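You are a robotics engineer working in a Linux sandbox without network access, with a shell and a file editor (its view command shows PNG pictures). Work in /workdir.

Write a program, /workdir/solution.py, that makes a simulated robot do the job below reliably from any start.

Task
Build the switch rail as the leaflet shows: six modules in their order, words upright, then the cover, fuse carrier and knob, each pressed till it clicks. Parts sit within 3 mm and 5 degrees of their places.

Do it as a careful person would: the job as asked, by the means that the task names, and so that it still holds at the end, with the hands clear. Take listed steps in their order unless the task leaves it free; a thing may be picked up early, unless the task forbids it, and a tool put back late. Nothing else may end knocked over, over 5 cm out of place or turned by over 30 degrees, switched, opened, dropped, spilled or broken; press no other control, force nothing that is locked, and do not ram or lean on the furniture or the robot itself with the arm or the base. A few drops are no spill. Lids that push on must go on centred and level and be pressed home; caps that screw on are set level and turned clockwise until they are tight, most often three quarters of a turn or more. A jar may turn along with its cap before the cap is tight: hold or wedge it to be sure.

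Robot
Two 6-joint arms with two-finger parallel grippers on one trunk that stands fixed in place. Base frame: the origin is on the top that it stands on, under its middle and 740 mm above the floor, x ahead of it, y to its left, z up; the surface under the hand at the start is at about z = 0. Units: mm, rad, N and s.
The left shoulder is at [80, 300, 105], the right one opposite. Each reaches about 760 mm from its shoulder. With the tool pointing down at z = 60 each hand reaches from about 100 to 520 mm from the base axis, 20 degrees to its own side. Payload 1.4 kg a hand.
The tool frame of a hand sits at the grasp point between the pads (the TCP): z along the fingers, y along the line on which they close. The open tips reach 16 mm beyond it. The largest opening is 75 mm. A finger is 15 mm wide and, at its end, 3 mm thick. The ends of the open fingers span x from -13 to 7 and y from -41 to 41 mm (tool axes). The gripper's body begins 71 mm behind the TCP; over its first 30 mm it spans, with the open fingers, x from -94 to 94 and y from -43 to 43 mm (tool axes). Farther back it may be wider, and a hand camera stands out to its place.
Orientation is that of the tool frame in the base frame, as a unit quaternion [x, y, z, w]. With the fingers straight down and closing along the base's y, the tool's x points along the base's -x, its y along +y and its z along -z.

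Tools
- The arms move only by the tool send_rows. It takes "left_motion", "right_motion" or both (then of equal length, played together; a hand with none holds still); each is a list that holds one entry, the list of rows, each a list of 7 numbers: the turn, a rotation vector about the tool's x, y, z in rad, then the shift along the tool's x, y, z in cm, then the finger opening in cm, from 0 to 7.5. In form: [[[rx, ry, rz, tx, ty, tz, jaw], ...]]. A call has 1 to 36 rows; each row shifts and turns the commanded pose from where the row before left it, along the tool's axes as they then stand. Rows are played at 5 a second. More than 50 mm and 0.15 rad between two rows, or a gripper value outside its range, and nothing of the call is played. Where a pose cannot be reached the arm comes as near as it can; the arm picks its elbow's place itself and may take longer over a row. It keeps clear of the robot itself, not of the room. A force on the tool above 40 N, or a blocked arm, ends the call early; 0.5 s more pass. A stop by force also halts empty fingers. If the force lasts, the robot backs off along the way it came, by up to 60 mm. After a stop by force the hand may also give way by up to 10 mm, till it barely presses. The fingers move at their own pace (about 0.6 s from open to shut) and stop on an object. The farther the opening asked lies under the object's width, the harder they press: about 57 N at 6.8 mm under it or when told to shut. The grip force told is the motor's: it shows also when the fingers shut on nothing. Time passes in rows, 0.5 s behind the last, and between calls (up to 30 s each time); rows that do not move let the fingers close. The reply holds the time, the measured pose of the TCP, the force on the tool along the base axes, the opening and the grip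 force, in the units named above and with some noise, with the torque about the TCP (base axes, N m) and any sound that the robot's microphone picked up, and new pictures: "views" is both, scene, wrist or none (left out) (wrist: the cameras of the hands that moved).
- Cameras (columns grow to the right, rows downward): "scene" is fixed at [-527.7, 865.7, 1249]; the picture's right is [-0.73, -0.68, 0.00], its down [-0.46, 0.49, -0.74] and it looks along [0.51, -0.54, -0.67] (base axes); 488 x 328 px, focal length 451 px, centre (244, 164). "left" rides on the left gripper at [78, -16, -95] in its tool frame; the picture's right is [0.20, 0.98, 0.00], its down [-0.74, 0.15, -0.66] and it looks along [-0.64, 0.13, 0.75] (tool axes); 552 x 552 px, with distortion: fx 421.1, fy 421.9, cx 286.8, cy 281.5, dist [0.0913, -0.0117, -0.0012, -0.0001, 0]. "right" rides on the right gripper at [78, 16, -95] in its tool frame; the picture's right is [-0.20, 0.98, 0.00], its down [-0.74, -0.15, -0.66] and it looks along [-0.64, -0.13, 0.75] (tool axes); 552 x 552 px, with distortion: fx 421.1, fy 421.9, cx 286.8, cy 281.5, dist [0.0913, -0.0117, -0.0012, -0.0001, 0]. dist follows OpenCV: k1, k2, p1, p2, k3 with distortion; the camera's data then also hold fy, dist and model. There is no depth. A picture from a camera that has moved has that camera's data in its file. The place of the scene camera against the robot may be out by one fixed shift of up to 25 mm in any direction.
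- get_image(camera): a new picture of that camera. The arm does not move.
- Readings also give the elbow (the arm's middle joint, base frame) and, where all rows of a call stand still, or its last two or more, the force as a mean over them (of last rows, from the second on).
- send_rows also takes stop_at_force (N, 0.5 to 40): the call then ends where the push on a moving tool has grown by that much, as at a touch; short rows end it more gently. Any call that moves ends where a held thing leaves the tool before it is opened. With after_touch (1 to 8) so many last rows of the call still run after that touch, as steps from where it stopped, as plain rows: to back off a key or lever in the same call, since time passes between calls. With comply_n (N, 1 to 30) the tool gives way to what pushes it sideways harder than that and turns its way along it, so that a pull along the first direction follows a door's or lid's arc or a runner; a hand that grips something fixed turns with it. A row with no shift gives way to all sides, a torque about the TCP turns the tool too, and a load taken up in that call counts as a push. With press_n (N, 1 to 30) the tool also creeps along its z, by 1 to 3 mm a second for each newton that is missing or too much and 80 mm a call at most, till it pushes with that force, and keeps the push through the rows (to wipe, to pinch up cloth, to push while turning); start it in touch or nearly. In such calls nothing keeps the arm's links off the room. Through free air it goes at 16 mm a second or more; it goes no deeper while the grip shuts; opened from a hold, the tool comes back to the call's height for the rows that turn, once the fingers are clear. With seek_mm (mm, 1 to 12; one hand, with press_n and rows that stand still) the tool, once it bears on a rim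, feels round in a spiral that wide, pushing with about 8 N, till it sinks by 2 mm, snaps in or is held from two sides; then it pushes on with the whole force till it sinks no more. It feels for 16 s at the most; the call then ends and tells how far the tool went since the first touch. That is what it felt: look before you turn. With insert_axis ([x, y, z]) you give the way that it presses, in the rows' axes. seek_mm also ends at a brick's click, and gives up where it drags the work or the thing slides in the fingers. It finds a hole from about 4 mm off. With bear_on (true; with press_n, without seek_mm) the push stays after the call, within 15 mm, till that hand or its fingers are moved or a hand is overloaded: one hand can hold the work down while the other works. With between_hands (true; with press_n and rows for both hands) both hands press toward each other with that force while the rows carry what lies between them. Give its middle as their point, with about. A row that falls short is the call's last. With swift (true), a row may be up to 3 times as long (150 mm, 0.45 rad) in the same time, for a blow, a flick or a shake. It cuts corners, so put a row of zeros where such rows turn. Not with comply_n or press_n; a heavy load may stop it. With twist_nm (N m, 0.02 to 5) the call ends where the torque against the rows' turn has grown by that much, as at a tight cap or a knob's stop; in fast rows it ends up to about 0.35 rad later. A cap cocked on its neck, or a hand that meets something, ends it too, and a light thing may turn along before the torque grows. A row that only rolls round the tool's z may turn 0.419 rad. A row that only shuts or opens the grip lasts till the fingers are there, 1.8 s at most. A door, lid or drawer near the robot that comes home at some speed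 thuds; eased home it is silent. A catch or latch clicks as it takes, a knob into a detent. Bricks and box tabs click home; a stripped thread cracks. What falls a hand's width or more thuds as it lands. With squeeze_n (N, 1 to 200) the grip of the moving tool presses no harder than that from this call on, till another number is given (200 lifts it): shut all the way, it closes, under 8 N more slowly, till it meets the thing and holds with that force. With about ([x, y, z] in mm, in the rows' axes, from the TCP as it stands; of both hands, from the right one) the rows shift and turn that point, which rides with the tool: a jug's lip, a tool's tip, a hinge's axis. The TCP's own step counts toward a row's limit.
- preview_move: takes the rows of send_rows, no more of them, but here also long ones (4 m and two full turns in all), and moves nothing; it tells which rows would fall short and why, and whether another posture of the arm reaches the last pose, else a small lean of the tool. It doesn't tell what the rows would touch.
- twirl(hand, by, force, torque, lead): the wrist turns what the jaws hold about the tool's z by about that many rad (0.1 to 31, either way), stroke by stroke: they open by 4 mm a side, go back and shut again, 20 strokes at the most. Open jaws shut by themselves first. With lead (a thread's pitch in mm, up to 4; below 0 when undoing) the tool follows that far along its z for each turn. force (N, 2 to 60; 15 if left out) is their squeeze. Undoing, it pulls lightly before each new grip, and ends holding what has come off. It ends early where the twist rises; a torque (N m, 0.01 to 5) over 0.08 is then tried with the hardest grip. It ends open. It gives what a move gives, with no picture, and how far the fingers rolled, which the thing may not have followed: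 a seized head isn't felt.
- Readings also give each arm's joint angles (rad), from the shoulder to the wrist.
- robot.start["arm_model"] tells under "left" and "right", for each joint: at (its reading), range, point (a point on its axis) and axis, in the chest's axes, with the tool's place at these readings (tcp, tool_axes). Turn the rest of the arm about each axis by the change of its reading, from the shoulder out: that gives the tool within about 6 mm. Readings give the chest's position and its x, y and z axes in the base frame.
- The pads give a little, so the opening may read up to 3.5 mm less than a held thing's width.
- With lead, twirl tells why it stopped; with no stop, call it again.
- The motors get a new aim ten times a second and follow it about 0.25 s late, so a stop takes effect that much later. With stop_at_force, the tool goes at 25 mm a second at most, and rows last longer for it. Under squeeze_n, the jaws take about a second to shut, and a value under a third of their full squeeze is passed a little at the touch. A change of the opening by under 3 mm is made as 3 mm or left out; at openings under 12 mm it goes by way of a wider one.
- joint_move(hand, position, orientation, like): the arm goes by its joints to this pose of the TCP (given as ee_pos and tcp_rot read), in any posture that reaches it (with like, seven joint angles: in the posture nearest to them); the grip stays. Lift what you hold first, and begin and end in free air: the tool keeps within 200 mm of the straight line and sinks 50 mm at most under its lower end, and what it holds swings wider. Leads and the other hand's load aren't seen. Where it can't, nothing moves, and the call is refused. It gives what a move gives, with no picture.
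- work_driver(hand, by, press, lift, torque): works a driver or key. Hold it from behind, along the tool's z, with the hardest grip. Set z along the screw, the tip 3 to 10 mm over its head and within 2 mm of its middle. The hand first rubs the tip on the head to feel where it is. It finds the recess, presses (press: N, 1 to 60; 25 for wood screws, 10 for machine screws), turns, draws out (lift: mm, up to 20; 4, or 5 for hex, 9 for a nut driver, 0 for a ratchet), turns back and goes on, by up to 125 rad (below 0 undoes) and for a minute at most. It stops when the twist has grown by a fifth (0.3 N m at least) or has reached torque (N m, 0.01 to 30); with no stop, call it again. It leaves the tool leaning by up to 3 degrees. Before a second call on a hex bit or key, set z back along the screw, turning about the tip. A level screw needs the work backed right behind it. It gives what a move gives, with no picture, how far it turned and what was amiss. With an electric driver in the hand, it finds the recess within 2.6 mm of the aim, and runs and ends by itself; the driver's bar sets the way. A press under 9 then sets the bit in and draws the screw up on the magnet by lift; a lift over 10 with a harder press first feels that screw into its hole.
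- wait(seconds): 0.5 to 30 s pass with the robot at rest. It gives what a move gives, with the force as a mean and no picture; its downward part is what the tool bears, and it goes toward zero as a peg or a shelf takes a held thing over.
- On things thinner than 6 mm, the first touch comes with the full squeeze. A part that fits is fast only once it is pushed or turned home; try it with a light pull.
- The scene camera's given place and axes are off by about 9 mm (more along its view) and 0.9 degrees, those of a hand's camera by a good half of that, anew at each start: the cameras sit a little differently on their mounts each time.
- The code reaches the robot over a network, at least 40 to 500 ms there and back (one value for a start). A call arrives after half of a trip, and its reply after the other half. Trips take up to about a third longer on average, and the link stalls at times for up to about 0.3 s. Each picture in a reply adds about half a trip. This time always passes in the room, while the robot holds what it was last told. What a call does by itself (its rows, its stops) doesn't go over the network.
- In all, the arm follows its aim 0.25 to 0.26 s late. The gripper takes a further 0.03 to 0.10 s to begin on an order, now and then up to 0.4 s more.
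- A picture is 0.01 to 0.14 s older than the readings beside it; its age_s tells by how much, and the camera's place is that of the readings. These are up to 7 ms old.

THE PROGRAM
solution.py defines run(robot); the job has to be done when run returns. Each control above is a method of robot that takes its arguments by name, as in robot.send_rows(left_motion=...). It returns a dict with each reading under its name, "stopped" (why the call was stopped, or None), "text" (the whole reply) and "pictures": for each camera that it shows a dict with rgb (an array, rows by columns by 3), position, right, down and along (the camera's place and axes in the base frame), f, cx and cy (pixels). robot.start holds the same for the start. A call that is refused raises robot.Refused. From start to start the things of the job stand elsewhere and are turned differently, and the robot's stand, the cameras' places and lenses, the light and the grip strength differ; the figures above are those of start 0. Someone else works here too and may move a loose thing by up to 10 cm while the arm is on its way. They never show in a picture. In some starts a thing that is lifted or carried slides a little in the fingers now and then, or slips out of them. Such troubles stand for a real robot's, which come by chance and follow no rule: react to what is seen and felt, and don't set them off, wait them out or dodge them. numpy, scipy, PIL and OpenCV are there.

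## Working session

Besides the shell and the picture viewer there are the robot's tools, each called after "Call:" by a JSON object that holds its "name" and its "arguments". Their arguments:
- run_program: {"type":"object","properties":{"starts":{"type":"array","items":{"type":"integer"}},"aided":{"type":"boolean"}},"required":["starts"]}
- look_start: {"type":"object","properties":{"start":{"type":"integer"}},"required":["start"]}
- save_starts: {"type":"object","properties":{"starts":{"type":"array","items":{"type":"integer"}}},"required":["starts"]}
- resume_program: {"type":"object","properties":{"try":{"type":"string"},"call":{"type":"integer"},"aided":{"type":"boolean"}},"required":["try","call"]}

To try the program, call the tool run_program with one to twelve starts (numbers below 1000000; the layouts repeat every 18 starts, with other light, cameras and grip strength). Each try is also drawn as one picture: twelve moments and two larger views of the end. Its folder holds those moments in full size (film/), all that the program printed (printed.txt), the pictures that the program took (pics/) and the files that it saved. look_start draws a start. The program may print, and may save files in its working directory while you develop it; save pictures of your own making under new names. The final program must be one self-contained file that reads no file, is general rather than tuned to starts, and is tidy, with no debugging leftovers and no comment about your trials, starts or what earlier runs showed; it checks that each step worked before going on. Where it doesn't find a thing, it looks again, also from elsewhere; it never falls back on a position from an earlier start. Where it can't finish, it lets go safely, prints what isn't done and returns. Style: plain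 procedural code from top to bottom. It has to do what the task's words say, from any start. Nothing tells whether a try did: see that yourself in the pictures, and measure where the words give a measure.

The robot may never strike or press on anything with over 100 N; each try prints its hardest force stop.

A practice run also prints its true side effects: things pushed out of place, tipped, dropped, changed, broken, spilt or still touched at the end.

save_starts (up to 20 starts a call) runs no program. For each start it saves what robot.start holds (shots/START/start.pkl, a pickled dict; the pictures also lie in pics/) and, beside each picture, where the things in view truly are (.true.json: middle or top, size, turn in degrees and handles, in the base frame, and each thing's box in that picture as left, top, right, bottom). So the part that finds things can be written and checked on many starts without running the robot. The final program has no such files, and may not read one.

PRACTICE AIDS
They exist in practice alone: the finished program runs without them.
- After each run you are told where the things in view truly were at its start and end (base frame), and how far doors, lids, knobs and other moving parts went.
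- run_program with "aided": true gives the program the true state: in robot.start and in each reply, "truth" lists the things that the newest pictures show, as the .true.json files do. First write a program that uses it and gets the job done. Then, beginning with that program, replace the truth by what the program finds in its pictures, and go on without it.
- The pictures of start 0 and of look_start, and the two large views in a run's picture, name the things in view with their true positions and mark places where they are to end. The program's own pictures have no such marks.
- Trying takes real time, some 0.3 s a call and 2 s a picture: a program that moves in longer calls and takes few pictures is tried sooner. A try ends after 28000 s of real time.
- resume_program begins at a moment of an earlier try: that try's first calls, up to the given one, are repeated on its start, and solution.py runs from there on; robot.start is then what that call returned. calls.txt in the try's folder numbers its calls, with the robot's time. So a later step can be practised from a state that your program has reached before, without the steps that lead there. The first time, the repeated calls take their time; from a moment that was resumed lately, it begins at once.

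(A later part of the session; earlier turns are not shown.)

```bash
cd /workdir; cat dev/src/1_shapes.py dev/src/2_arms.py
```

```text
"""Builds the appliance switch rail: six modules, the cover, the fuse carrier and the knob.

The hand cameras are calibrated on the fingers and the arms on the rail. Every part is found by
fitting its shape to the pictures, regrasped on the mat until it can be taken from above the right
way round, steered into its seat by sight and pressed till it clicks. Units: mm, rad and N.
"""
from itertools import islice

import cv2
import numpy as np
from scipy.optimize import minimize
from scipy.sparse.csgraph import dijkstra
from scipy.spatial import cKDTree
from scipy.spatial.transform import Rotation

DEG = np.pi / 180
HANDS = ("left", "right")
OTHER = {"left": "right", "right": "left"}
DOWN = np.diag([-1.0, 1.0, -1.0])
TIP = 16


class Setback(Exception):
    """A step did not work out; the caller looks again and plans anew."""


class Lost(Setback):
    """A part is not where it was thought to be."""


class Unseen(Setback):
    """A part does not show anywhere on the mat."""


# ---------------------------------------------------------------- poses

def spin(axis, angle):
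    """Rotation matrices about the x (0), y (1) or z (2) axis."""
    angle = np.asarray(angle, float)
    i, j = (axis + 1) % 3, (axis + 2) % 3
    R = np.zeros(angle.shape + (3, 3))
    R[..., axis, axis] = 1
    R[..., i, i] = R[..., j, j] = np.cos(angle)
    R[..., j, i], R[..., i, j] = np.sin(angle), -np.sin(angle)
    return R


def turn(vector):
    return Rotation.from_rotvec(vector).as_matrix()


def rotvec(R):
    return Rotation.from_matrix(R).as_rotvec()


def frame(R=np.eye(3), p=(0, 0, 0)):
    R, p = np.asarray(R), np.asarray(p)
    M = np.zeros(np.broadcast_shapes(R.shape[:-2], p.shape[:-1]) + (4, 4))
    M[..., :3, :3], M[..., :3, 3], M[..., 3, 3] = R, p, 1
    return M


def shift(x=0, y=0, z=0):
    return frame(p=(x, y, z))


HALF_TURN = frame(spin(2, np.pi))


def inv(M):
    return np.linalg.inv(M)


def apply(M, points):
    """The points (n, 3) as moved by one pose or by each of many."""
    points = np.asarray(points, float)
    if points.ndim == 1:
        return M[..., :3, :3] @ points + M[..., :3, 3]
    return points @ np.swapaxes(M[..., :3, :3], -1, -2) + M[..., None, :3, 3]


def nudge(M, step, pivot):
    """M shifted by step[:3] and turned by step[3:] about the pivot."""
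    R = turn(step[3:])
    return frame(R, pivot - R @ pivot + step[:3]) @ M


def offset(A, B, at=(0, 0, 0)):
    """The shift (of their own point `at`) and the turn that take pose A to pose B."""
    return np.r_[apply(B, at) - apply(A, at), rotvec(B[:3, :3] @ A[:3, :3].T)]


def size(vector):
    return float(np.linalg.norm(vector))


# ---------------------------------------------------------------- shapes

(MAT, BLACK, WHITE, GREY, RED, BLUE, GREEN, YELLOW, WOOD, CARD, ORANGE, SLATE, PAPER, METAL,
 LIT_BLACK, LIT_WHITE, LIT_GREY, DIM_WHITE, DIM_GREY, MIRROR) = range(20)

# Mean and spread of log brightness, greenness and warmth, each against the mat's.
PAINTS = np.array([
    [[-0.15, 0.000, 0.00], [0.45, 0.022, 0.045]],
    [[-1.10, -0.100, -0.01], [0.45, 0.050, 0.075]],
    [[0.25, -0.107, 0.035], [0.40, 0.026, 0.055]],
    [[-0.15, -0.112, -0.02], [0.35, 0.026, 0.055]],
    [[-0.60, -0.480, 0.95], [0.45, 0.140, 0.300]],
    [[-0.45, -0.170, -0.80], [0.45, 0.060, 0.260]],
    [[-0.40, 0.450, -0.18], [0.45, 0.170, 0.130]],
    [[-0.35, 0.390, 1.40], [0.45, 0.140, 0.330]],
    [[-0.20, -0.047, 0.50], [0.45, 0.030, 0.100]],
    [[-0.25, -0.110, 0.68], [0.45, 0.040, 0.170]],
    [[-0.20, -0.200, 1.35], [0.45, 0.090, 0.300]],
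    [[-0.30, -0.120, -0.04], [0.35, 0.026, 0.055]],
    [[0.15, -0.105, 0.08], [0.40, 0.028, 0.070]],
    [[0.10, -0.112, 0.00], [0.85, 0.030, 0.060]],
    [[-0.70, -0.115, 0.00], [0.30, 0.035, 0.055]],
    [[0.42, -0.108, 0.03], [0.33, 0.026, 0.055]],
    [[0.05, -0.115, -0.03], [0.28, 0.026, 0.055]],
    [[-0.15, -0.085, 0.045], [0.35, 0.028, 0.055]],
    [[-0.55, -0.085, -0.02], [0.33, 0.030, 0.055]],
    [[-0.30, -0.035, -0.01], [0.65, 0.055, 0.065]]], np.float32)

# What each paint looks like on upright faces and on faces that look up.
SHADES = np.tile(np.arange(len(PAINTS)), (2, 1))
SHADES[:, [BLACK, WHITE, GREY, MIRROR]] = [[BLACK, DIM_WHITE, DIM_GREY, MIRROR], [LIT_BLACK, LIT_WHITE, LIT_GREY, METAL]]


def solid(low, high, paint, side=None):
    """The convex piece between two matching flat outlines."""
    low, high = np.array(low, float), np.array(high, float)
    corners = np.vstack([low, high])
    cap = np.cross(low[1] - low[0], low[2] - low[1])
    normals = np.vstack([np.cross(np.roll(low, -1, 0) - low, high - low), cap, cap])
    anchors = np.vstack([low, high[0], low[0]])
    outward = np.sign(((anchors - corners.mean(0)) * normals).sum(1))
    normals *= (outward / np.linalg.norm(normals, axis=1))[:, None]
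    return dict(corners=corners, normals=normals, offsets=(normals * anchors).sum(1),
                starts=np.vstack([low, high, low]),
                ends=np.vstack([np.roll(low, -1, 0), np.roll(high, -1, 0), high]),
                paints=np.array([paint if side is None else side] * len(low) + [paint] * 2))


def box(sx, sy, z0, z1, paint, side=None, x=0, y=0, taper=0):
    signs = np.array([[-1, -1, 0], [1, -1, 0], [1, 1, 0], [-1, 1, 0]])
    outline = signs * [sx / 2, sy / 2, 0]
    return solid(outline - taper * signs + [x, y, z0], outline + [x, y, z1], paint, side)


def drum(d0, d1, z0, z1, paint, side=None, sides=20):
    ring = spin(2, np.arange(sides) * 2 * np.pi / sides)[:, :, 0] / 2
    return solid(ring * d0 + [0, 0, z0], ring * d1 + [0, 0, z1], paint, side)


def pierced(sx, sy, hx, hy, places, z0, z1, paint, side=None):
    """A slab with a row of hx by hy holes."""
    bounds = np.r_[-sx / 2, np.add.outer(places, [-hx / 2, hx / 2]).ravel(), sx / 2].reshape(-1, 2)
    return ([box(sx, (sy - hy) / 2, z0, z1, paint, side, y=s * (sy + hy) / 4) for s in (-1, 1)]
            + [box(b - a, hy, z0, z1, paint, side, x=(a + b) / 2) for a, b in bounds])


def moved(pieces, M):
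    out = []
    for piece in pieces:
        normals = piece["normals"] @ M[:3, :3].T
        out.append(dict(piece, normals=normals, offsets=piece["offsets"] + normals @ M[:3, 3],
                        **{key: apply(M, piece[key]) for key in ("corners", "starts", "ends")}))
    return out


def corners_of(pieces):
    return np.vstack([piece["corners"] for piece in pieces])


def middle_of(pieces):
    corners = corners_of(pieces)
    return (corners.min(0) + corners.max(0)) / 2


def module(paint, *top):
    """A module: x across it, y towards the top of its word, z up from its foot."""
    return [box(21.8, 39.8, 0, 1.9, BLACK, taper=1.8), box(21.8, 39.8, 1.9, 21.7, BLACK),
            box(27.9, 45.9, 21.7, 24, paint), *top]


def bezel(paint):
    return [box(24.1, 32.1, 24, 31.4, paint), box(21, 29, 31.4, 33.1, paint, taper=-1.55)]


def fingers(opening):
    """Both fingers in the tool frame, from their sections (z, x from, x to, inside, outside)."""
    sections = [(14, -5, 6, 0, 2.75), (-1.5, -19.2, 5.9, 0.15, 5.65), (-12.8, -29.6, 5.9, 0.9, 7.65),
                (-52.2, -65, 5.9, 3.3, 24.5), (-69.5, -94, 5.9, 3.3, 25)]
    out = []
    for s in (-1, 1):
        rings = [[[x, s * (opening / 2 + y), z] for x, y in ((a, i), (b, i), (b, o), (a, o))]
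                 for z, a, b, i, o in sections]
        out += [solid(low, high, BLACK) for low, high in zip(rings, rings[1:])]
    return out


BAYS = (np.arange(6) - 2.5) * 31
RAIL_TOP = 42
ROCKERS = {"red oven module": RED, "blue fridge module": BLUE,
           "green washer module": GREEN, "yellow hood module": YELLOW}
FUSE, DIMMER = "white fuse module", "grey dimmer module"
COVER, CARRIER, KNOB = "cover", "fuse carrier", "knob"
MODULES = [FUSE, *ROCKERS, DIMMER]
PARTS = [*MODULES, COVER, CARRIER, KNOB]

SHAPES = {
    FUSE: module(WHITE, *pierced(24, 32, 10.6, 25, [0], 24, 32.5, WHITE)),
    **{name: module(WHITE, *bezel(WHITE), box(18.6, 25.4, 33.1, 38.3, paint))
       for name, paint in ROCKERS.items()},
    DIMMER: module(GREY, *bezel(GREY), drum(5.9, 5.9, 33.1, 45.5, METAL, MIRROR, 12)),
    COVER: pierced(218, 58, 26, 33.8, BAYS, 0, 8, METAL, MIRROR),
    CARRIER: [box(9.8, 24.1, 0, 1.3, BLACK, taper=1.3), box(9.8, 24.1, 1.3, 7.8, BLACK), box(10, 18.2, 1.5, 7.3, CARD),
              box(15.9, 27, 7.8, 18, BLACK), box(13.7, 24.8, 18, 19, BLACK, taper=-1.1)],
    KNOB: [drum(27.4, 27.2, 0, 16.8, METAL, MIRROR), drum(27.2, 24.9, 16.8, 18, METAL, MIRROR)],
    "rail": [*pierced(211.7, 51.9, 22.5, 40.5, BAYS, 12, RAIL_TOP, SLATE, BLACK),
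             box(207, 47, 12, RAIL_TOP - 23, BLACK), box(283, 80, 0.5, 12, WOOD),
             *[box(10.8, 47.8, RAIL_TOP, RAIL_TOP + 2, SLATE, BLACK, x=x) for x in (-99.7, 99.7)],
             *[box(119.7, 12.6, 12, 22, WOOD, y=y) for y in (-32.7, 32.7)],
             *moved([drum(15, 20, 0, 22, ORANGE, sides=10)], frame(spin(1, 90 * DEG), (-128, 0, 27.5)))],
    "carton": [box(130, 360, 0, 60, CARD)],
    "leaflet": [*moved([box(420, 2, 0, 295, PAPER, y=1)], frame(spin(0, -26.1 * DEG))),
                box(420, 193, 0, 2, PAPER, y=96.5)],
}

# Where each part belongs in the rail's frame, whose x runs from the orange gland to the far end.
SEATS = {**{name: shift(x, 0, RAIL_TOP - 22) for name, x in zip(MODULES, BAYS)},
         COVER: shift(0, 0, RAIL_TOP + 2), CARRIER: shift(BAYS[0], 0, RAIL_TOP + 3),
         KNOB: shift(BAYS[5], 0, RAIL_TOP + 11)}


def rests_of(name):
    """The poses in which a part can lie on the mat, upright first."""
    if name in MODULES:
        tilts = [(1, 0), (1, -82.3), (1, 82.3), (0, 82.3), (0, -82.3), (1, 133 if name == DIMMER else 180)]
    elif name == CARRIER:
        tilts = [(1, 0), (1, 90), (1, -90), (1, 70.5), (1, -70.5), (0, 90), (0, -90), (1, 180)]
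    else:
        tilts = [(1, 0), (1, 180)] + [(1, 90)] * (name == KNOB)
    out = []
    for axis, angle in tilts:
        M = frame(spin(axis, angle * DEG))
        x, y, _ = apply(M, middle_of(SHAPES[name]))
        out.append(shift(-x, -y, -apply(M, corners_of(SHAPES[name]))[:, 2].min()) @ M)
    return np.array(out)


RESTS = {name: rests_of(name) for name in PARTS}
MIDDLES = {name: middle_of(pieces) for name, pieces in SHAPES.items()}


def nearest_rest(name, pose):
    return int(np.argmax(RESTS[name][:, 2, :3] @ pose[2, :3]))


def at_rest(name, pose):
    """The nearest pose in which the part lies on the mat."""
    rest = RESTS[name][nearest_rest(name, pose)]
    R = pose[:3, :3] @ rest[:3, :3].T
    yaw = np.arctan2(R[1, 0] - R[0, 1], R[0, 0] + R[1, 1])
    return frame(spin(2, yaw), apply(pose, MIDDLES[name]) * [1, 1, 0]) @ rest


def perched(name, pose):
    """Whether the part leans on something or lies on top of it."""
    miss = offset(at_rest(name, pose), pose, MIDDLES[name])
    return miss[2] > 14 or size(miss[3:]) > (3 if name == COVER else 7) * DEG


def levelled(name, pose):
    """The pose as it is best remembered; the knob is rolled so that its y axis is level."""
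    if name == KNOB and abs(pose[2, 2]) < 0.99:
        pose = pose @ frame(spin(2, np.arctan2(-pose[2, 1], -pose[2, 0])))
    return pose if perched(name, pose) else at_rest(name, pose)
# ---------------------------------------------------------------- arms

HOME = np.array([0, 0, np.pi / 2, np.pi / 2, np.pi / 2, 0])
PARKED = np.array([-0.8, -0.2, 1.85, 1.25, np.pi / 2, 0])
JOINT_AXES = (2, 1, 1, 1, 0, 2)


def read_pose(reply, hand):
    return frame(Rotation.from_quat(reply[hand + "_tcp_rot"]).as_matrix(), reply[hand + "_ee_pos"])


def given_camera(picture):
    axes = np.c_[picture["right"], picture["down"], picture["along"]]
    return frame(Rotation.from_matrix(axes).as_matrix(), picture["position"])


def read_arm(start, hand):
    """The arm's geometry at the HOME angles, with room for its calibration."""
    model, joints = start["arm_model"][hand], [0, 1, 3, 4, 5, 6]
    chest = np.array(start["chest position"])
    points, axes = np.array(model["point"])[joints] + chest, np.array(model["axis"])[joints]
    M = np.eye(4)
    for i, angle in enumerate(HOME - np.array(model["at"])[joints]):
        step = nudge(np.eye(4), np.r_[0, 0, 0, axes[i] * angle], points[i])
        points[i], axes[i], M = apply(M, points[i]), M[:3, :3] @ axes[i], M @ step
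    mount = inv(read_pose(start, hand)) @ given_camera(start["pictures"][hand])
    return dict(points=points, signs=np.round(axes.sum(1)), limits=np.array(model["range"])[joints],
                tool=frame(DOWN, apply(M, np.array(model["tcp"]) + chest)), given_mount=mount,
                mount=mount, errors=np.zeros(15), jaw=75.0, mat=None, view=None, load=None)


def chain(arm, q):
    """The tool's pose and each joint's point and axis at the joint angles q."""
    M, points, axes = frame(p=np.zeros(q.shape[:-1] + (3,))), [], []
    for i, (point, axis, sign) in enumerate(zip(arm["points"], JOINT_AXES, arm["signs"])):
        points.append(apply(M, point))
        axes.append(M[..., :3, axis] * sign)
        R = spin(axis, sign * (q[..., i] - HOME[i]))
        M = M @ frame(R, point - R @ point)
    return M @ arm["tool"], np.stack(points, -2), np.stack(axes, -2)


def solve(arm, G):
    """The joint angles for tool poses G, and how far from full stretch the arm is."""
    p = arm["points"]
    wrist = np.array([p[5, 0], p[0, 1], p[4, 2]])
    R = G[..., :3, :3] @ DOWN
    W = G[..., :3, 3] + R @ (wrist - arm["tool"][:3, 3]) - [p[0, 0], p[0, 1], 0]
    yaw = np.arctan2(W[..., 1], W[..., 0])
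    R = spin(2, -yaw) @ R
    pitch, roll = np.arctan2(R[..., 0, 2], R[..., 2, 2]), np.arctan2(R[..., 1, 0], R[..., 1, 1])
    lean = -np.arcsin(np.clip(R[..., 1, 2], -1, 1))
    base, upper, fore, hand = (v[2] + 1j * v[0] for v in (p[1], p[2] - p[1], p[3] - p[2], wrist - p[3]))
    span = W[..., 2] + 1j * (np.hypot(W[..., 0], W[..., 1]) + p[0, 0]) - base - hand * np.exp(1j * pitch)
    bend = (abs(span) ** 2 - abs(upper) ** 2 - abs(fore) ** 2) / (2 * abs(upper) * abs(fore))
    elbow = np.arccos(np.clip(bend, -1, 1)) - np.angle(fore / upper)
    shoulder = np.angle(span / (upper + fore * np.exp(1j * elbow)))
    angles = np.stack([yaw, shoulder, elbow, pitch - shoulder - elbow, lean, roll], -1)
    return HOME + arm["signs"] * angles, 2 * (1 - abs(bend))


def trim_of(arm):
    """The errors are six of the joints, a shift and a turn of the tool, and a shift of the whole arm."""
    return frame(turn(arm["errors"][9:12]), arm["errors"][6:9])


def true_tool(arm, q):
    """Where the tool really is when the motors read q."""
    return shift(*arm["errors"][12:]) @ chain(arm, q + arm["errors"][:6])[0] @ trim_of(arm)


def reach(arm, G):
    """The motor angles that really put the tool at G, and their margin to the arm's limits."""
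    q, slack = solve(arm, shift(*-arm["errors"][12:]) @ G @ inv(trim_of(arm)))
    q = q - arm["errors"][:6]
    return q, np.minimum(slack, np.minimum(q - arm["limits"][:, 0], arm["limits"][:, 1] - q).min(-1))


def angles_now(job, hand):
    return solve(job["arms"][hand], read_pose(job["reply"], hand))[0]


def tool_now(job, hand):
    return true_tool(job["arms"][hand], angles_now(job, hand))


def width_now(job, hand):
    return job["reply"][hand + "_grip_width"]


# ---------------------------------------------------------------- clearance

def hand_balls(opening):
    """Balls (x, y, z, radius) that cover the gripper, its camera and the wrist."""
    balls = []
    for z in (TIP, 11, 6, 0, -6, -12, -22, -32, -42, -52, -62):
        back = np.interp(-z, [-TIP, 13, 52, 70], [-6, -30, -65, -94])
        thick = np.interp(-z, [-TIP, 13, 52], [3, 7.7, 24.5])
        balls += [(x, s * (opening / 2 + y), z, 0.07 * (TIP - z)) for s in (-1, 1)
                  for x in (6, (6 + back) / 2, back) for y in ([thick] if z < 0 else [0, thick])]
    balls += [(x, y, -84, 22) for x in (-80, -50, -20, 8) for y in (-52, -18, 18, 52)]
    balls += [(86, y, -109, 26) for y in (-16, 16)]
    return np.array(balls + [(45, 0, -118, 24), (-55, 0, -125, 50), (-44, 0, -195, 85)])


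def block(M, pieces):
    """The box round some pieces, as (pose, half sizes, rounding)."""
    corners = corners_of(pieces)
    return M @ frame(p=middle_of(pieces)), np.ptp(corners, axis=0) / 2, 0


def rod(a, b, radius):
    a, b = np.array(a, float), np.array(b, float)
    R = Rotation.align_vectors([b - a], [[0, 0, 1]])[0].as_matrix()
    return frame(R, (a + b) / 2), np.array([0, 0, size(b - a) / 2]), radius


def trunk_blocks(job):
    """The robot's mast, and the posts and feet of its arms."""
    blocks = [rod((0, 0, -50), (0, 0, 400), 54)]
    for arm in job["arms"].values():
        x, y, _ = arm["points"][0]
        blocks += [rod((x, y, -50), (x + 10, y, 110), 36), (shift(x, y), np.array([40, 102, 8]), 0)]
    return blocks


def furniture_blocks(job):
    """The trunk, the cartons, and the leaflet with the space behind its middle."""
    blocks = trunk_blocks(job)
    for kind, M in job["furniture"]:
        if kind == "leaflet":
            face = M @ frame(spin(0, -26.1 * DEG)) @ shift(z=130)
            blocks += [(face @ shift(y=3), np.array([213, 3, 170]), 0), (face @ shift(y=60), np.array([150, 60, 170]), 0)]
        else:
            blocks.append(block(M, SHAPES[kind]))
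    return blocks


def fixed_blocks(job):
    """The furniture, and the rail with what it holds."""
    blocks, rail = furniture_blocks(job), SHAPES["rail"]
    if job["rail"] is not None:
        blocks += [block(job["rail"], pieces) for pieces in (rail[:9], rail[10:11], rail[13:15], rail[15:])]
        blocks += [block(job["rail"] @ SEATS[name], SHAPES[name]) for name in job["seated"]]
    return blocks


def part_blocks(job, but=None):
    return [block(M, SHAPES[name]) for name, M in job["loose"].items() if name != but]


def all_blocks(job, but=None):
    return fixed_blocks(job) + part_blocks(job, but)


def arm_blocks(job, hand, q=None):
    """An arm as an obstacle to the other one, as it stands or at the motor angles q."""
    tool, joints, _ = chain(job["arms"][hand], angles_now(job, hand) if q is None else q)
    return [rod(joints[1], joints[2], 50), rod(joints[2], joints[3], 50), rod(joints[3], joints[5], 70),
            (tool @ shift(0, 0, -60), np.array([105, 65, 75]), 0)]


def gaps(points, blocks):
    """The distance of each point from the nearest block, up to 150 mm."""
    flat = points.reshape(-1, 3).astype(np.float32)
    out = np.full(len(flat), 150, np.float32)
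    for M, half, rounding in blocks:
        local = np.abs((flat - M[:3, 3].astype(np.float32)) @ M[:3, :3].astype(np.float32))
        x, y, z = (local[:, i] - np.float32(half[i]) for i in range(3))
        outside = np.sqrt(np.maximum(x, 0) ** 2 + np.maximum(y, 0) ** 2 + np.maximum(z, 0) ** 2)
        out = np.minimum(out, outside + np.minimum(np.maximum(np.maximum(x, y), z), 0) - rounding)
    return out.reshape(points.shape[:-1])


def clearance(G, balls, blocks):
    """For each tool pose, the smallest gap between the balls and the blocks or, the tips apart, the mat."""
    points = apply(G, balls[:, :3])
    above = np.where(balls[:, 3] < 1.5, 150, points[..., 2] - 6 * (balls[:, 3] > 10))
    return (np.minimum(gaps(points, blocks), above) - balls[:, 3]).min(-1)


def own_gap(arm, q, G):
    """The gap between the gripper and the space that the robot keeps round its upper arm and both posts."""
    joints = chain(arm, q)[1]
    points = apply(G, [(x, s * y, z) for x, y, z in ((68, 12, -119), (-10, 44, -56), (-69, 41, -93), (0, 0, 8))
                       for s in (-1, 1)])
    foot, other = (joints[..., :1, :] * [1, side, 0] for side in (1, -1))
    gap = 100 * (2.85 - q[..., 2])
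    for a, b, radius in ((joints[..., 1:2, :], joints[..., 2:3, :], 76), (foot, foot + [0, 0, 102], 89),
                         (other, other + [0, 0, 150], 105)):
        along = ((points - a) * (b - a)).sum(-1, keepdims=True) / np.square(b - a).sum(-1, keepdims=True)
        gap = np.minimum(gap, np.linalg.norm(points - a - np.clip(along, 0, 1) * (b - a), axis=-1).min(-1) - radius)
    return gap


# ---------------------------------------------------------------- moves

def send(job, hand, rows, **options):
    """Plays rows, keeps the readings and counts the catches that are heard to take and to let go."""
    for first in range(0, len(rows), 36):
        part = [[float(v) for v in row] for row in rows[first:first + 36]]
        job["reply"] = job["robot"].send_rows(**{hand + "_motion": [part]}, **options)
        heard = job["reply"].get("heard", "")
        job["clicks"] += heard.count("snap") + heard.count("click") - heard.count("pop")
        if job["reply"].get("heard") or job["reply"]["stopped"]: print("    t%.0f" % job["reply"]["t"], job["reply"].get("heard"), (job["reply"]["stopped"] or "")[:110], job["reply"][hand + "_wrist_force"])  #DBG
        if "short" in job["reply"]["text"]: print("    SHORT", [l[:170] for l in job["reply"]["text"].split("\n") if "short" in l], angles_now(job, hand))  #DBG
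        if job["reply"]["stopped"]:
            break
    return job["reply"]


def still(job, hand, count):
    return [[0, 0, 0, 0, 0, 0, job["arms"][hand]["jaw"] / 10]] * count


def rows_through(job, hand, path, pace):
    """Rows from where the motors stand through the motor angles in path, pace mm at most each."""
    poses = chain(job["arms"][hand], np.array([angles_now(job, hand), *path]))[0]
    rows = []
    for A, B in zip(poses, poses[1:]):
        twist, step = rotvec(A[:3, :3].T @ B[:3, :3]), B[:3, 3] - A[:3, 3]
        count = int(max(size(twist) / 0.14, size(step) / pace)) + 1
        for i in range(count):
            R = A[:3, :3] @ turn(twist * i / count)
            rows.append([*twist / count, *R.T @ step / count / 10, job["arms"][hand]["jaw"] / 10])
    return rows


def glide(job, hand, goal, pace=12, **options):
    """Moves the tool straight to a nearby pose; tells whether it got there without a stop."""
    arm = job["arms"][hand]
    q = np.clip(reach(arm, goal)[0], *arm["limits"].T)
    return not send(job, hand, rows_through(job, hand, [q], pace) + still(job, hand, 1), **options)["stopped"]


def set_jaw(job, hand, opening, **options):
    job["arms"][hand]["jaw"] = float(np.clip(opening, 0, 75))
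    send(job, hand, still(job, hand, 3), **options)
    return width_now(job, hand)


def moving_balls(job, hand):
    """The gripper's balls, with those of the part that it holds."""
    arm = job["arms"][hand]
    balls, load = hand_balls(max(width_now(job, hand), arm["jaw"])), arm["load"]
    if load is not None:
        points = apply(load["pose"], edge_samples(SHAPES[load["name"]], 25)[0])
        balls = np.vstack([balls, np.c_[points, np.full(len(points), 2.0)]])
    return balls


def room_gauge(job, hand, other=None):
    """A function that tells, for motor angles, the gripper's gaps to things, the mat and its own arm."""
    arm = job["arms"][hand]
    blocks = all_blocks(job) + arm_blocks(job, OTHER[hand], other)
    balls = moving_balls(job, hand)

    def room(q):
        G = true_tool(arm, q)
        points = apply(G, balls[:, :3])
        return np.c_[(gaps(points, blocks) - balls[:, 3]).min(1),
                     (points[..., 2] - balls[:, 3]).min(1) - job["floor"], own_gap(arm, q, G)]
    return room


def route(job, hand, goal):
    """Motor angles along a short and clear way to the goal, through raised or random postures."""
    arm, room, weights = job["arms"][hand], room_gauge(job, hand), np.array([1, 1, 1, 0.6, 0.6, 0.4])
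    ends = np.array([angles_now(job, hand), reach(arm, goal)[0]])
    raised = reach(arm, np.array([shift(z=z) @ G for G in (tool_now(job, hand), goal) for z in (20, 45, 80, 130)]))[0]
    drawn = ends[0] + job["dice"].random((200, 1)) * (ends[1] - ends[0]) + job["dice"].normal(0, 0.33, (200, 6))
    vias = np.clip(np.vstack([raised, drawn]), arm["limits"][:, 0] + 0.03, arm["limits"][:, 1] - 0.03)
    vias = vias[(room(vias).min(1) > 12) & (room(vias)[:, 1] < 220) & (reach(arm, true_tool(arm, vias))[1] > 0.02)]
    nodes, at_ends = np.vstack([ends, vias[:70]]), room(ends)

    def leg(i, j):
        count = int(np.abs((nodes[j] - nodes[i]) * weights).max() / 0.03) + 1
        return np.linspace(nodes[i], nodes[j], count + 1)[1:]

    def shortfall(path):
        from_ends = np.abs(path[:, None] - ends).max(2, keepdims=True) * 60 + at_ends - 1
        return max(0, (np.minimum(from_ends.min(1), 12) - room(path)).max())

    costs = np.linalg.norm((nodes[:, None] - nodes) * weights, axis=2) + 0.05
    checked, best = {}, (np.inf, None)
    for _ in range(150):
        onward, way = dijkstra(costs, indices=1, return_predecessors=True)[1], [0]
        while way[-1] != 1:
            way.append(onward[way[-1]])
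        legs = list(zip(way, way[1:]))
        fresh = [pair for pair in legs if pair not in checked]
        for i, j in fresh:
            checked[i, j] = checked[j, i] = shortfall(leg(i, j))
            costs[i, j] = costs[j, i] = costs[i, j] + checked[i, j] / 3
        if max(checked[pair] for pair in legs) < 7:
            best = min(best, (sum(costs[pair] for pair in legs), legs))
        if not fresh:
            break
    if best[1] is None:
        raise Setback("no clear way for the %s hand" % hand)
    return [q for pair in best[1] for q in leg(*pair)[::-2][::-1]]


def travel(job, hand, goal):
    """Moves the tool to the goal round everything that is known to be in the way."""
    rows = rows_through(job, hand, route(job, hand, goal), 40)
    stopped = send(job, hand, rows + still(job, hand, 1))["stopped"]
    miss = offset(tool_now(job, hand), goal)
    if stopped or size(miss[:3]) > 15 or size(miss[3:]) > 0.1:
        raise Setback("the %s hand did not get there (%s)" % (hand, stopped or "it fell short"))


def park(job, hand):
    """Folds an arm away on its own side."""
    if np.abs(angles_now(job, hand) - PARKED).max() > 0.1:
        travel(job, hand, true_tool(job["arms"][hand], PARKED))
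```

```bash
cd /workdir; cat dev/src/5_plan.py dev/src/9_run.py
```

```text
# ---------------------------------------------------------------- planning regrasps

YAWS = np.arange(24) * 15 * DEG
ACROSS = 1.42  # Swung farther inward than this, an arm comes too near the trunk.
LEANS = [(0, 0)] + [(axis, sign * angle * DEG) for angle in (12, 28) for axis in (1, 0) for sign in (1, -1)]


def grasps_round(axis, point, width, depth, angles, cost=0.0, final=False):
    """Grasps that close along one of the part's axes at a point, the tips going depth mm past it."""
    level = [spin(2, 90 * DEG), np.eye(3), spin(1, 90 * DEG) @ spin(2, 90 * DEG)][axis] @ DOWN
    return [dict(pose=frame(spin(axis, angle * DEG) @ level @ spin(2, roll), point) @ shift(z=depth - TIP),
                 width=width, cost=cost, final=final) for angle in angles for roll in (0, np.pi)]


def grasps_of(name):
    """The ways to hold a part; with the final ones it can be pressed into its seat."""
    around, leans = np.arange(-180, 180, 7.5), np.arange(-30, 31, 15)
    if name in MODULES:
        height = corners_of(SHAPES[name])[:, 2].max()
        return (grasps_round(1, (0, 0, 25), 32, 0, [0], final=True)
                + grasps_round(1, (0, 0, 23), 46, 6, around)
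                + grasps_round(0, (0, 0, 23), 28, 6, around, 0.5)
                + grasps_round(1, (0, 0, 23), 46, -2, [*leans - 82, *leans + 82], 1.5)
                + grasps_round(2, (0, 0, height / 2), height, 4, around[::2], 1.5))
    if name == CARRIER:
        return (grasps_round(1, (0, 0, 11), 27, 0, [0], final=True)
                + grasps_round(1, (0, 0, 13), 27, 3, around, 0.3)
                + grasps_round(0, (0, 0, 13), 16, 3, around, 0.5)
                + [grasp for y in (-8, 8) for grasp in grasps_round(0, (0, y, 12.5), 16, 0, leans, 1.5)])
    if name == KNOB:
        level = (grasps_round(1, (0, 0, 6), 27, 0, [0], final=True)
                 + grasps_round(1, (0, 0, 9), 27, 3, [-30, -15, 15, 30, 180]))
        return ([dict(grasp, pose=frame(spin(2, yaw)) @ grasp["pose"]) for grasp in level for yaw in YAWS[:12]]
                + grasps_round(1, (0, 0, 9), 27, 4, around, 0.3))
    return [grasp for x in (0, -31, 31) for grasp in
            grasps_round(1, (x, 0, 2), 58, 0, [0], abs(x) / 30, final=True)
            + grasps_round(1, (x, 0, 3.5), 58, 0, leans / 1.5, 0.3 + abs(x) / 30)
            + grasps_round(0, (x, 0, 3.5), 5, 0, leans / 1.5, 1 + abs(x) / 30)]


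GRASPS = {name: grasps_of(name) for name in PARTS}


def hover_over(G):
    return shift(z=8) @ G @ shift(z=-27)


def grasp_costs(job, name, poses, blocks, spare=14):
    """How awkward each grasp is, by (pose of the part, hand and grasp); inf where it can't be done.

    The fingers open spare mm wider than the part.
    """
    grasps, tables = GRASPS[name], []
    held, widths = np.array([grasp["pose"] for grasp in grasps]), np.array([grasp["width"] for grasp in grasps])
    ends = np.vstack([apply(grasp["pose"], [(x, y * (grasp["width"] + spare) / 2, TIP) for x in (-6, 6) for y in (-1, 1)])
                      for grasp in grasps]).reshape(-1, 4, 3)
    lowest = (ends @ poses[:, 2, :3].T + poses[:, 2, 3]).min(1).T
    askew = abs(poses[:, 2, :3] @ held[:, :3, 1].T)
    i, j = np.nonzero((poses[:, 2, :3] @ held[:, :3, 2].T < -0.6) & (askew < 0.55) & (lowest > 1.4))
    G = poses[i] @ held[j]
    for hand, arm in job["arms"].items():
        around = blocks + arm_blocks(job, OTHER[hand], PARKED)
        (q, margin), (hover_q, hover_margin) = reach(arm, G), reach(arm, hover_over(G))
        margin = np.minimum(margin, hover_margin)
        own = np.min([own_gap(arm, q, G), own_gap(arm, hover_q, hover_over(G)), 100 * (ACROSS - q[:, 0])], axis=0)
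        gap = np.full(len(G), -np.inf)
        for width in np.unique(widths):
            rows = (widths[j] == width) & (margin > 0.01) & (own > -8)
            gap[rows] = clearance(G[rows], hand_balls(width + spare), around)
        rows = gap > -4
        eyes, points = apply(hover_over(G[rows]), arm["mount"][:3, 3]), G[rows, :3, 3]
        hidden = gaps(points + (eyes - points) * np.linspace(0.15, 0.7, 8)[:, None, None], blocks).min(0) < 0
        table = np.full((len(poses), len(grasps)), np.inf)
        table[i[rows], j[rows]] = (7 * np.exp(-gap[rows] / 3.5) + 8 * np.exp(-own[rows] / 9) + 2 * hidden
                                   + 4 * np.exp(-margin[rows] / 0.07) + G[rows, 2, 2] + 1)
        tables.append(table + 10 * np.maximum(askew - 0.15, 0) + [grasp["cost"] for grasp in grasps])
    return np.hstack(tables)


def staging_poses(job, name, now, blocks):
    """Poses at free spots of the mat, at every yaw: upright, on the nearer side, and lying as now.

    Also returns how cramped each is.
    """
    grid = np.array([(x, y, 10.0) for x in range(110, 450, 15) for y in range(-450, 451, 15)])
    stretch = np.min([np.hypot(*(grid - arm["points"][0])[:, :2].T) for arm in job["arms"].values()], axis=0)
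    room, spots = np.minimum(gaps(grid, blocks), 110) - abs(stretch - 290) / 4, []
    while len(spots) < 26 and room.max() > 20:
        spots.append(grid[room.argmax()] * [1, 1, 0])
        room[np.linalg.norm(grid - grid[room.argmax()], axis=1) < 55] = 0
    side = max({COVER: [0], KNOB: [2]}.get(name, [1, 2]), key=lambda rest: RESTS[name][rest, 2, :3] @ now[2, :3])
    rests = RESTS[name][sorted({0, nearest_rest(name, now), side})]
    poses = np.vstack([frame(spin(2, YAWS), spot) @ rest for spot in spots for rest in rests])
    outline = edge_samples([box(*np.ptp(corners_of(SHAPES[name]), axis=0)[:2], 0, 8, MAT)], 40)[0]
    gap = gaps(apply(poses, outline), blocks).min(-1)
    repeats = sum((abs(poses - old) < frame(np.full((3, 3), 0.3), (30, 30, 30)) + 0.01).all((1, 2)) for old in job["stages"])
    return poses, np.where(gap > 18, 3 * np.exp(-gap / 20) + 3 * repeats, np.inf)


def seats_of(name):
    """The poses in the rail's frame at which the part is right."""
    return SEATS[name] @ frame(spin(2, [0] if name in ROCKERS else YAWS if name == KNOB else [0, np.pi]))


def across(tools):
    """Whether the fingers close across the rail, well away from the neighbours, at poses in its frame."""
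    return abs(tools[..., 0, 1]) < 0.55


def releases(job, name, poses, blocks, leans):
    """The poses tipped by each lean, from which the part falls into them, and the costs of each grasp there."""
    middle, upright = shift(*MIDDLES[name]), (poses[:, 2, 2] > 0.9) & (name != KNOB)
    tipped = np.array([poses @ middle @ frame(spin(axis, angle)) @ inv(middle) for axis, angle in leans])
    tipped[..., 2, 3] -= apply(tipped, corners_of(SHAPES[name]))[..., 2].min(-1)
    return tipped, np.array([grasp_costs(job, name, some, blocks)
                             + np.where(upright & (abs(angle) > 0.3), np.inf, 15 * abs(angle))[:, None]
                             for some, (_, angle) in zip(tipped, leans)])


def spare_place(job, hand):
    """A free place near the hand at which it can set down what it holds."""
    load, tool, blocks = job["arms"][hand]["load"], tool_now(job, hand), all_blocks(job)
    poses, cramp = staging_poses(job, load["name"], tool @ load["pose"], blocks)
    cramp += np.linalg.norm(poses[:, :3, 3] - tool[:3, 3], axis=1) / 100 + job["dice"].random(len(poses))
    for leans in (LEANS[:1], LEANS):
        tipped, costs = releases(job, load["name"], poses, blocks, leans)
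        costs = costs[..., load["grasp"]["number"]] + cramp
        if np.isfinite(costs.min()):
            return tipped[np.unravel_index(costs.argmin(), costs.shape)]
    raise Setback("there is no place to set the %s down" % load["name"])


def best_regrasp(job, name, first, finish, blocks, leans):
    """The cost, first grasp and next pose of the best way to the seat that sets the part down on the way."""
    poses, cramp = staging_poses(job, name, job["loose"][name], blocks)
    tipped, costs = releases(job, name, poses, blocks, leans)
    taking, putting = costs[0] + cramp[:, None] + job["failures"][name] / 2, costs.min(0) + cramp[:, None]
    regrasp = lambda to_go: np.minimum(to_go, 3 + (taking + (putting + to_go[:, None]).min(0)).min(1))
    to_go = regrasp(regrasp(regrasp((taking + finish).min(1))))
    if name in ROCKERS and name not in job["read"]:
        upright = poses[:, 2, 2] > 0.9
        either = (to_go + np.roll(to_go.reshape(-1, len(YAWS)), len(YAWS) // 2, axis=1).ravel()) / 2
        to_go = np.where(upright, either, regrasp(regrasp(regrasp(np.where(upright, either, np.inf)))))
    ends = job["loose"][name], job["rail"] @ SEATS[name]
    way = sum(np.linalg.norm(poses[:, :3, 3] - end[:3, 3], axis=1) for end in ends)
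    total = 3 + first + putting + (to_go + way / 500)[:, None]
    spot, choice = np.unravel_index(total.argmin(), total.shape)
    return total[spot, choice], choice, tipped[costs[:, spot, choice].argmin(), spot]


def plan(job, name, aside=False):
    """The next step of the best way to seat the part: hand, grasp, and where to put it (None: its seat).

    With aside, the part is to be set down first in any case. Returns None if there is no way.
    """
    pose, blocks, grasps = job["loose"][name], all_blocks(job, name), GRASPS[name]
    fit = across(seats_of(name)[:, None] @ [grasp["pose"] for grasp in grasps]) & [grasp["final"] for grasp in grasps]
    seating = grasp_costs(job, name, job["rail"] @ seats_of(name), furniture_blocks(job))
    finish = np.where(np.tile(fit, 2), seating, np.inf).min(0)
    wide, narrow = (grasp_costs(job, name, pose[None], blocks, spare)[0] for spare in (14, 7))
    first = np.minimum(wide, narrow + 1) + job["failures"][name]
    ways = [(np.inf if aside else (first + finish).min(), (first + finish).argmin(), None)]
    for leans, enough in ((LEANS[:1], 3), (LEANS, 15)):
        if min(way[0] for way in ways) > first.min() + enough:
            ways.append(best_regrasp(job, name, first, finish, blocks, leans))
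    cost, choice, target = min(ways, key=lambda way: way[0])
    if np.isinf(cost):
        return None
    job["dbg"], job["dbg1"] = cost, first[choice]  #DBG
    grasp = grasps[choice % len(grasps)]
    opening = grasp["width"] + (14 if wide[choice] <= narrow[choice] + 1 else 7)
    return HANDS[choice // len(grasps)], dict(grasp, opening=opening, number=choice), target


def next_step(job, name):
    """The part to take next, and how: the part itself or, if it is hemmed in, a neighbour."""
    step = plan(job, name)
    if step is not None:
        return name, *step
    points = apply(job["loose"][name], edge_samples(SHAPES[name], 15)[0])
    distance = lambda other: gaps(points, [block(job["loose"][other], SHAPES[other])]).min()
    for other in sorted(set(job["loose"]) - {name}, key=distance):
        step = plan(job, other, aside=True) if distance(other) < 40 else None
        if step is not None:
            return other, *step
    job["sure"].discard(name)
    raise Setback("there is no way to take the %s where it lies" % name)


def blame(job, name, grasp, cost):
    """Makes a grasp that has failed, and those like it, cost more for that hand."""
    alike = [np.trace(other["pose"][:3, :3] @ grasp["pose"][:3, :3].T) for other in GRASPS[name]]
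    failures = job["failures"][name].reshape(2, -1)
    failures[grasp["number"] // len(alike)] += cost * np.clip(2 * np.array(alike) - 5, 0, 1)
# ---------------------------------------------------------------- the job

def new_job(robot):
    """What is known to begin with; until the leaflet is found, it may stand anywhere ahead of the hands."""
    job = dict(robot=robot, reply=robot.start, arms={hand: read_arm(robot.start, hand) for hand in HANDS},
               rail=None, sightings=[], doubt=None, loose={}, seated=[], clicks=0, read=set(),
               sure=set(), dropped=set(), wanted=None, stages=[],
               failures={name: np.zeros(2 * len(GRASPS[name])) for name in PARTS},
               floor=70, dice=np.random.default_rng(0))
    front = 30 + max(tool_now(job, hand)[0, 3] for hand in HANDS)
    job["furniture"] = [("leaflet", frame(spin(2, -90 * DEG), (front, y, 0))) for y in (-600, -300, 0, 300, 600)]
    return job


def fit_part(job, name):
    """Finds a part, regrasps it as needed and seats it, starting afresh after each setback."""
    job["stages"] = []
    for _ in range(30):
        grasp = None
        try:
            empty_hands(job)
            locate(job, [name])
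            taken, hand, grasp, target = next_step(job, name)
            print("PLAN", taken, hand, grasp["width"], grasp["opening"], "tilt %.0f" % (np.arccos(-(job["loose"][taken] @ grasp["pose"])[2, 2]) / DEG), job["loose"][taken][:2, 3], "->", "seat" if target is None else (target[:2, 3], target[2, 2].round()), "c%.1f" % job["dbg1"])  #DBG
            pick(job, hand, taken, grasp)
            if target is None:
                insert(job, hand, name)
                return
            job["stages"].append(target)
            put_down(job, hand, target)
            job["failures"][taken] /= 2
        except Unseen:
            raise
        except Setback as why:
            print("Trying again: %s." % why)
            on_setback(job, why)  #DBG
            if grasp is not None:
                blame(job, taken, grasp, 0.4 if isinstance(why, Lost) else 2.5)
            for hand in HANDS:
                back_off(job, hand)
    raise Setback("the %s could not be fitted" % name)


def withdraw(job):
    """Leaves both hands empty and away from the rail."""
    for _ in range(4):
        try:
            empty_hands(job)
            for hand in HANDS:
                park(job, hand)
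            return
        except (Setback, job["robot"].Refused):
            for hand in HANDS:
                back_off(job, hand)


def run(robot):
    job = new_job(robot)
    try:
        survey(job)
        checkpoint(job, "survey")  #DBG
        for name in PARTS:
            fit_part(job, name)
            checkpoint(job, "c%d" % PARTS.index(name))  #DBG
    except (Setback, robot.Refused) as why:
        print("Giving up: %s." % why)
    withdraw(job)
    left = [name for name in PARTS if name not in job["seated"]]
    print("Not fitted: %s." % ", ".join(left) if left else "All nine parts are fitted.")
```

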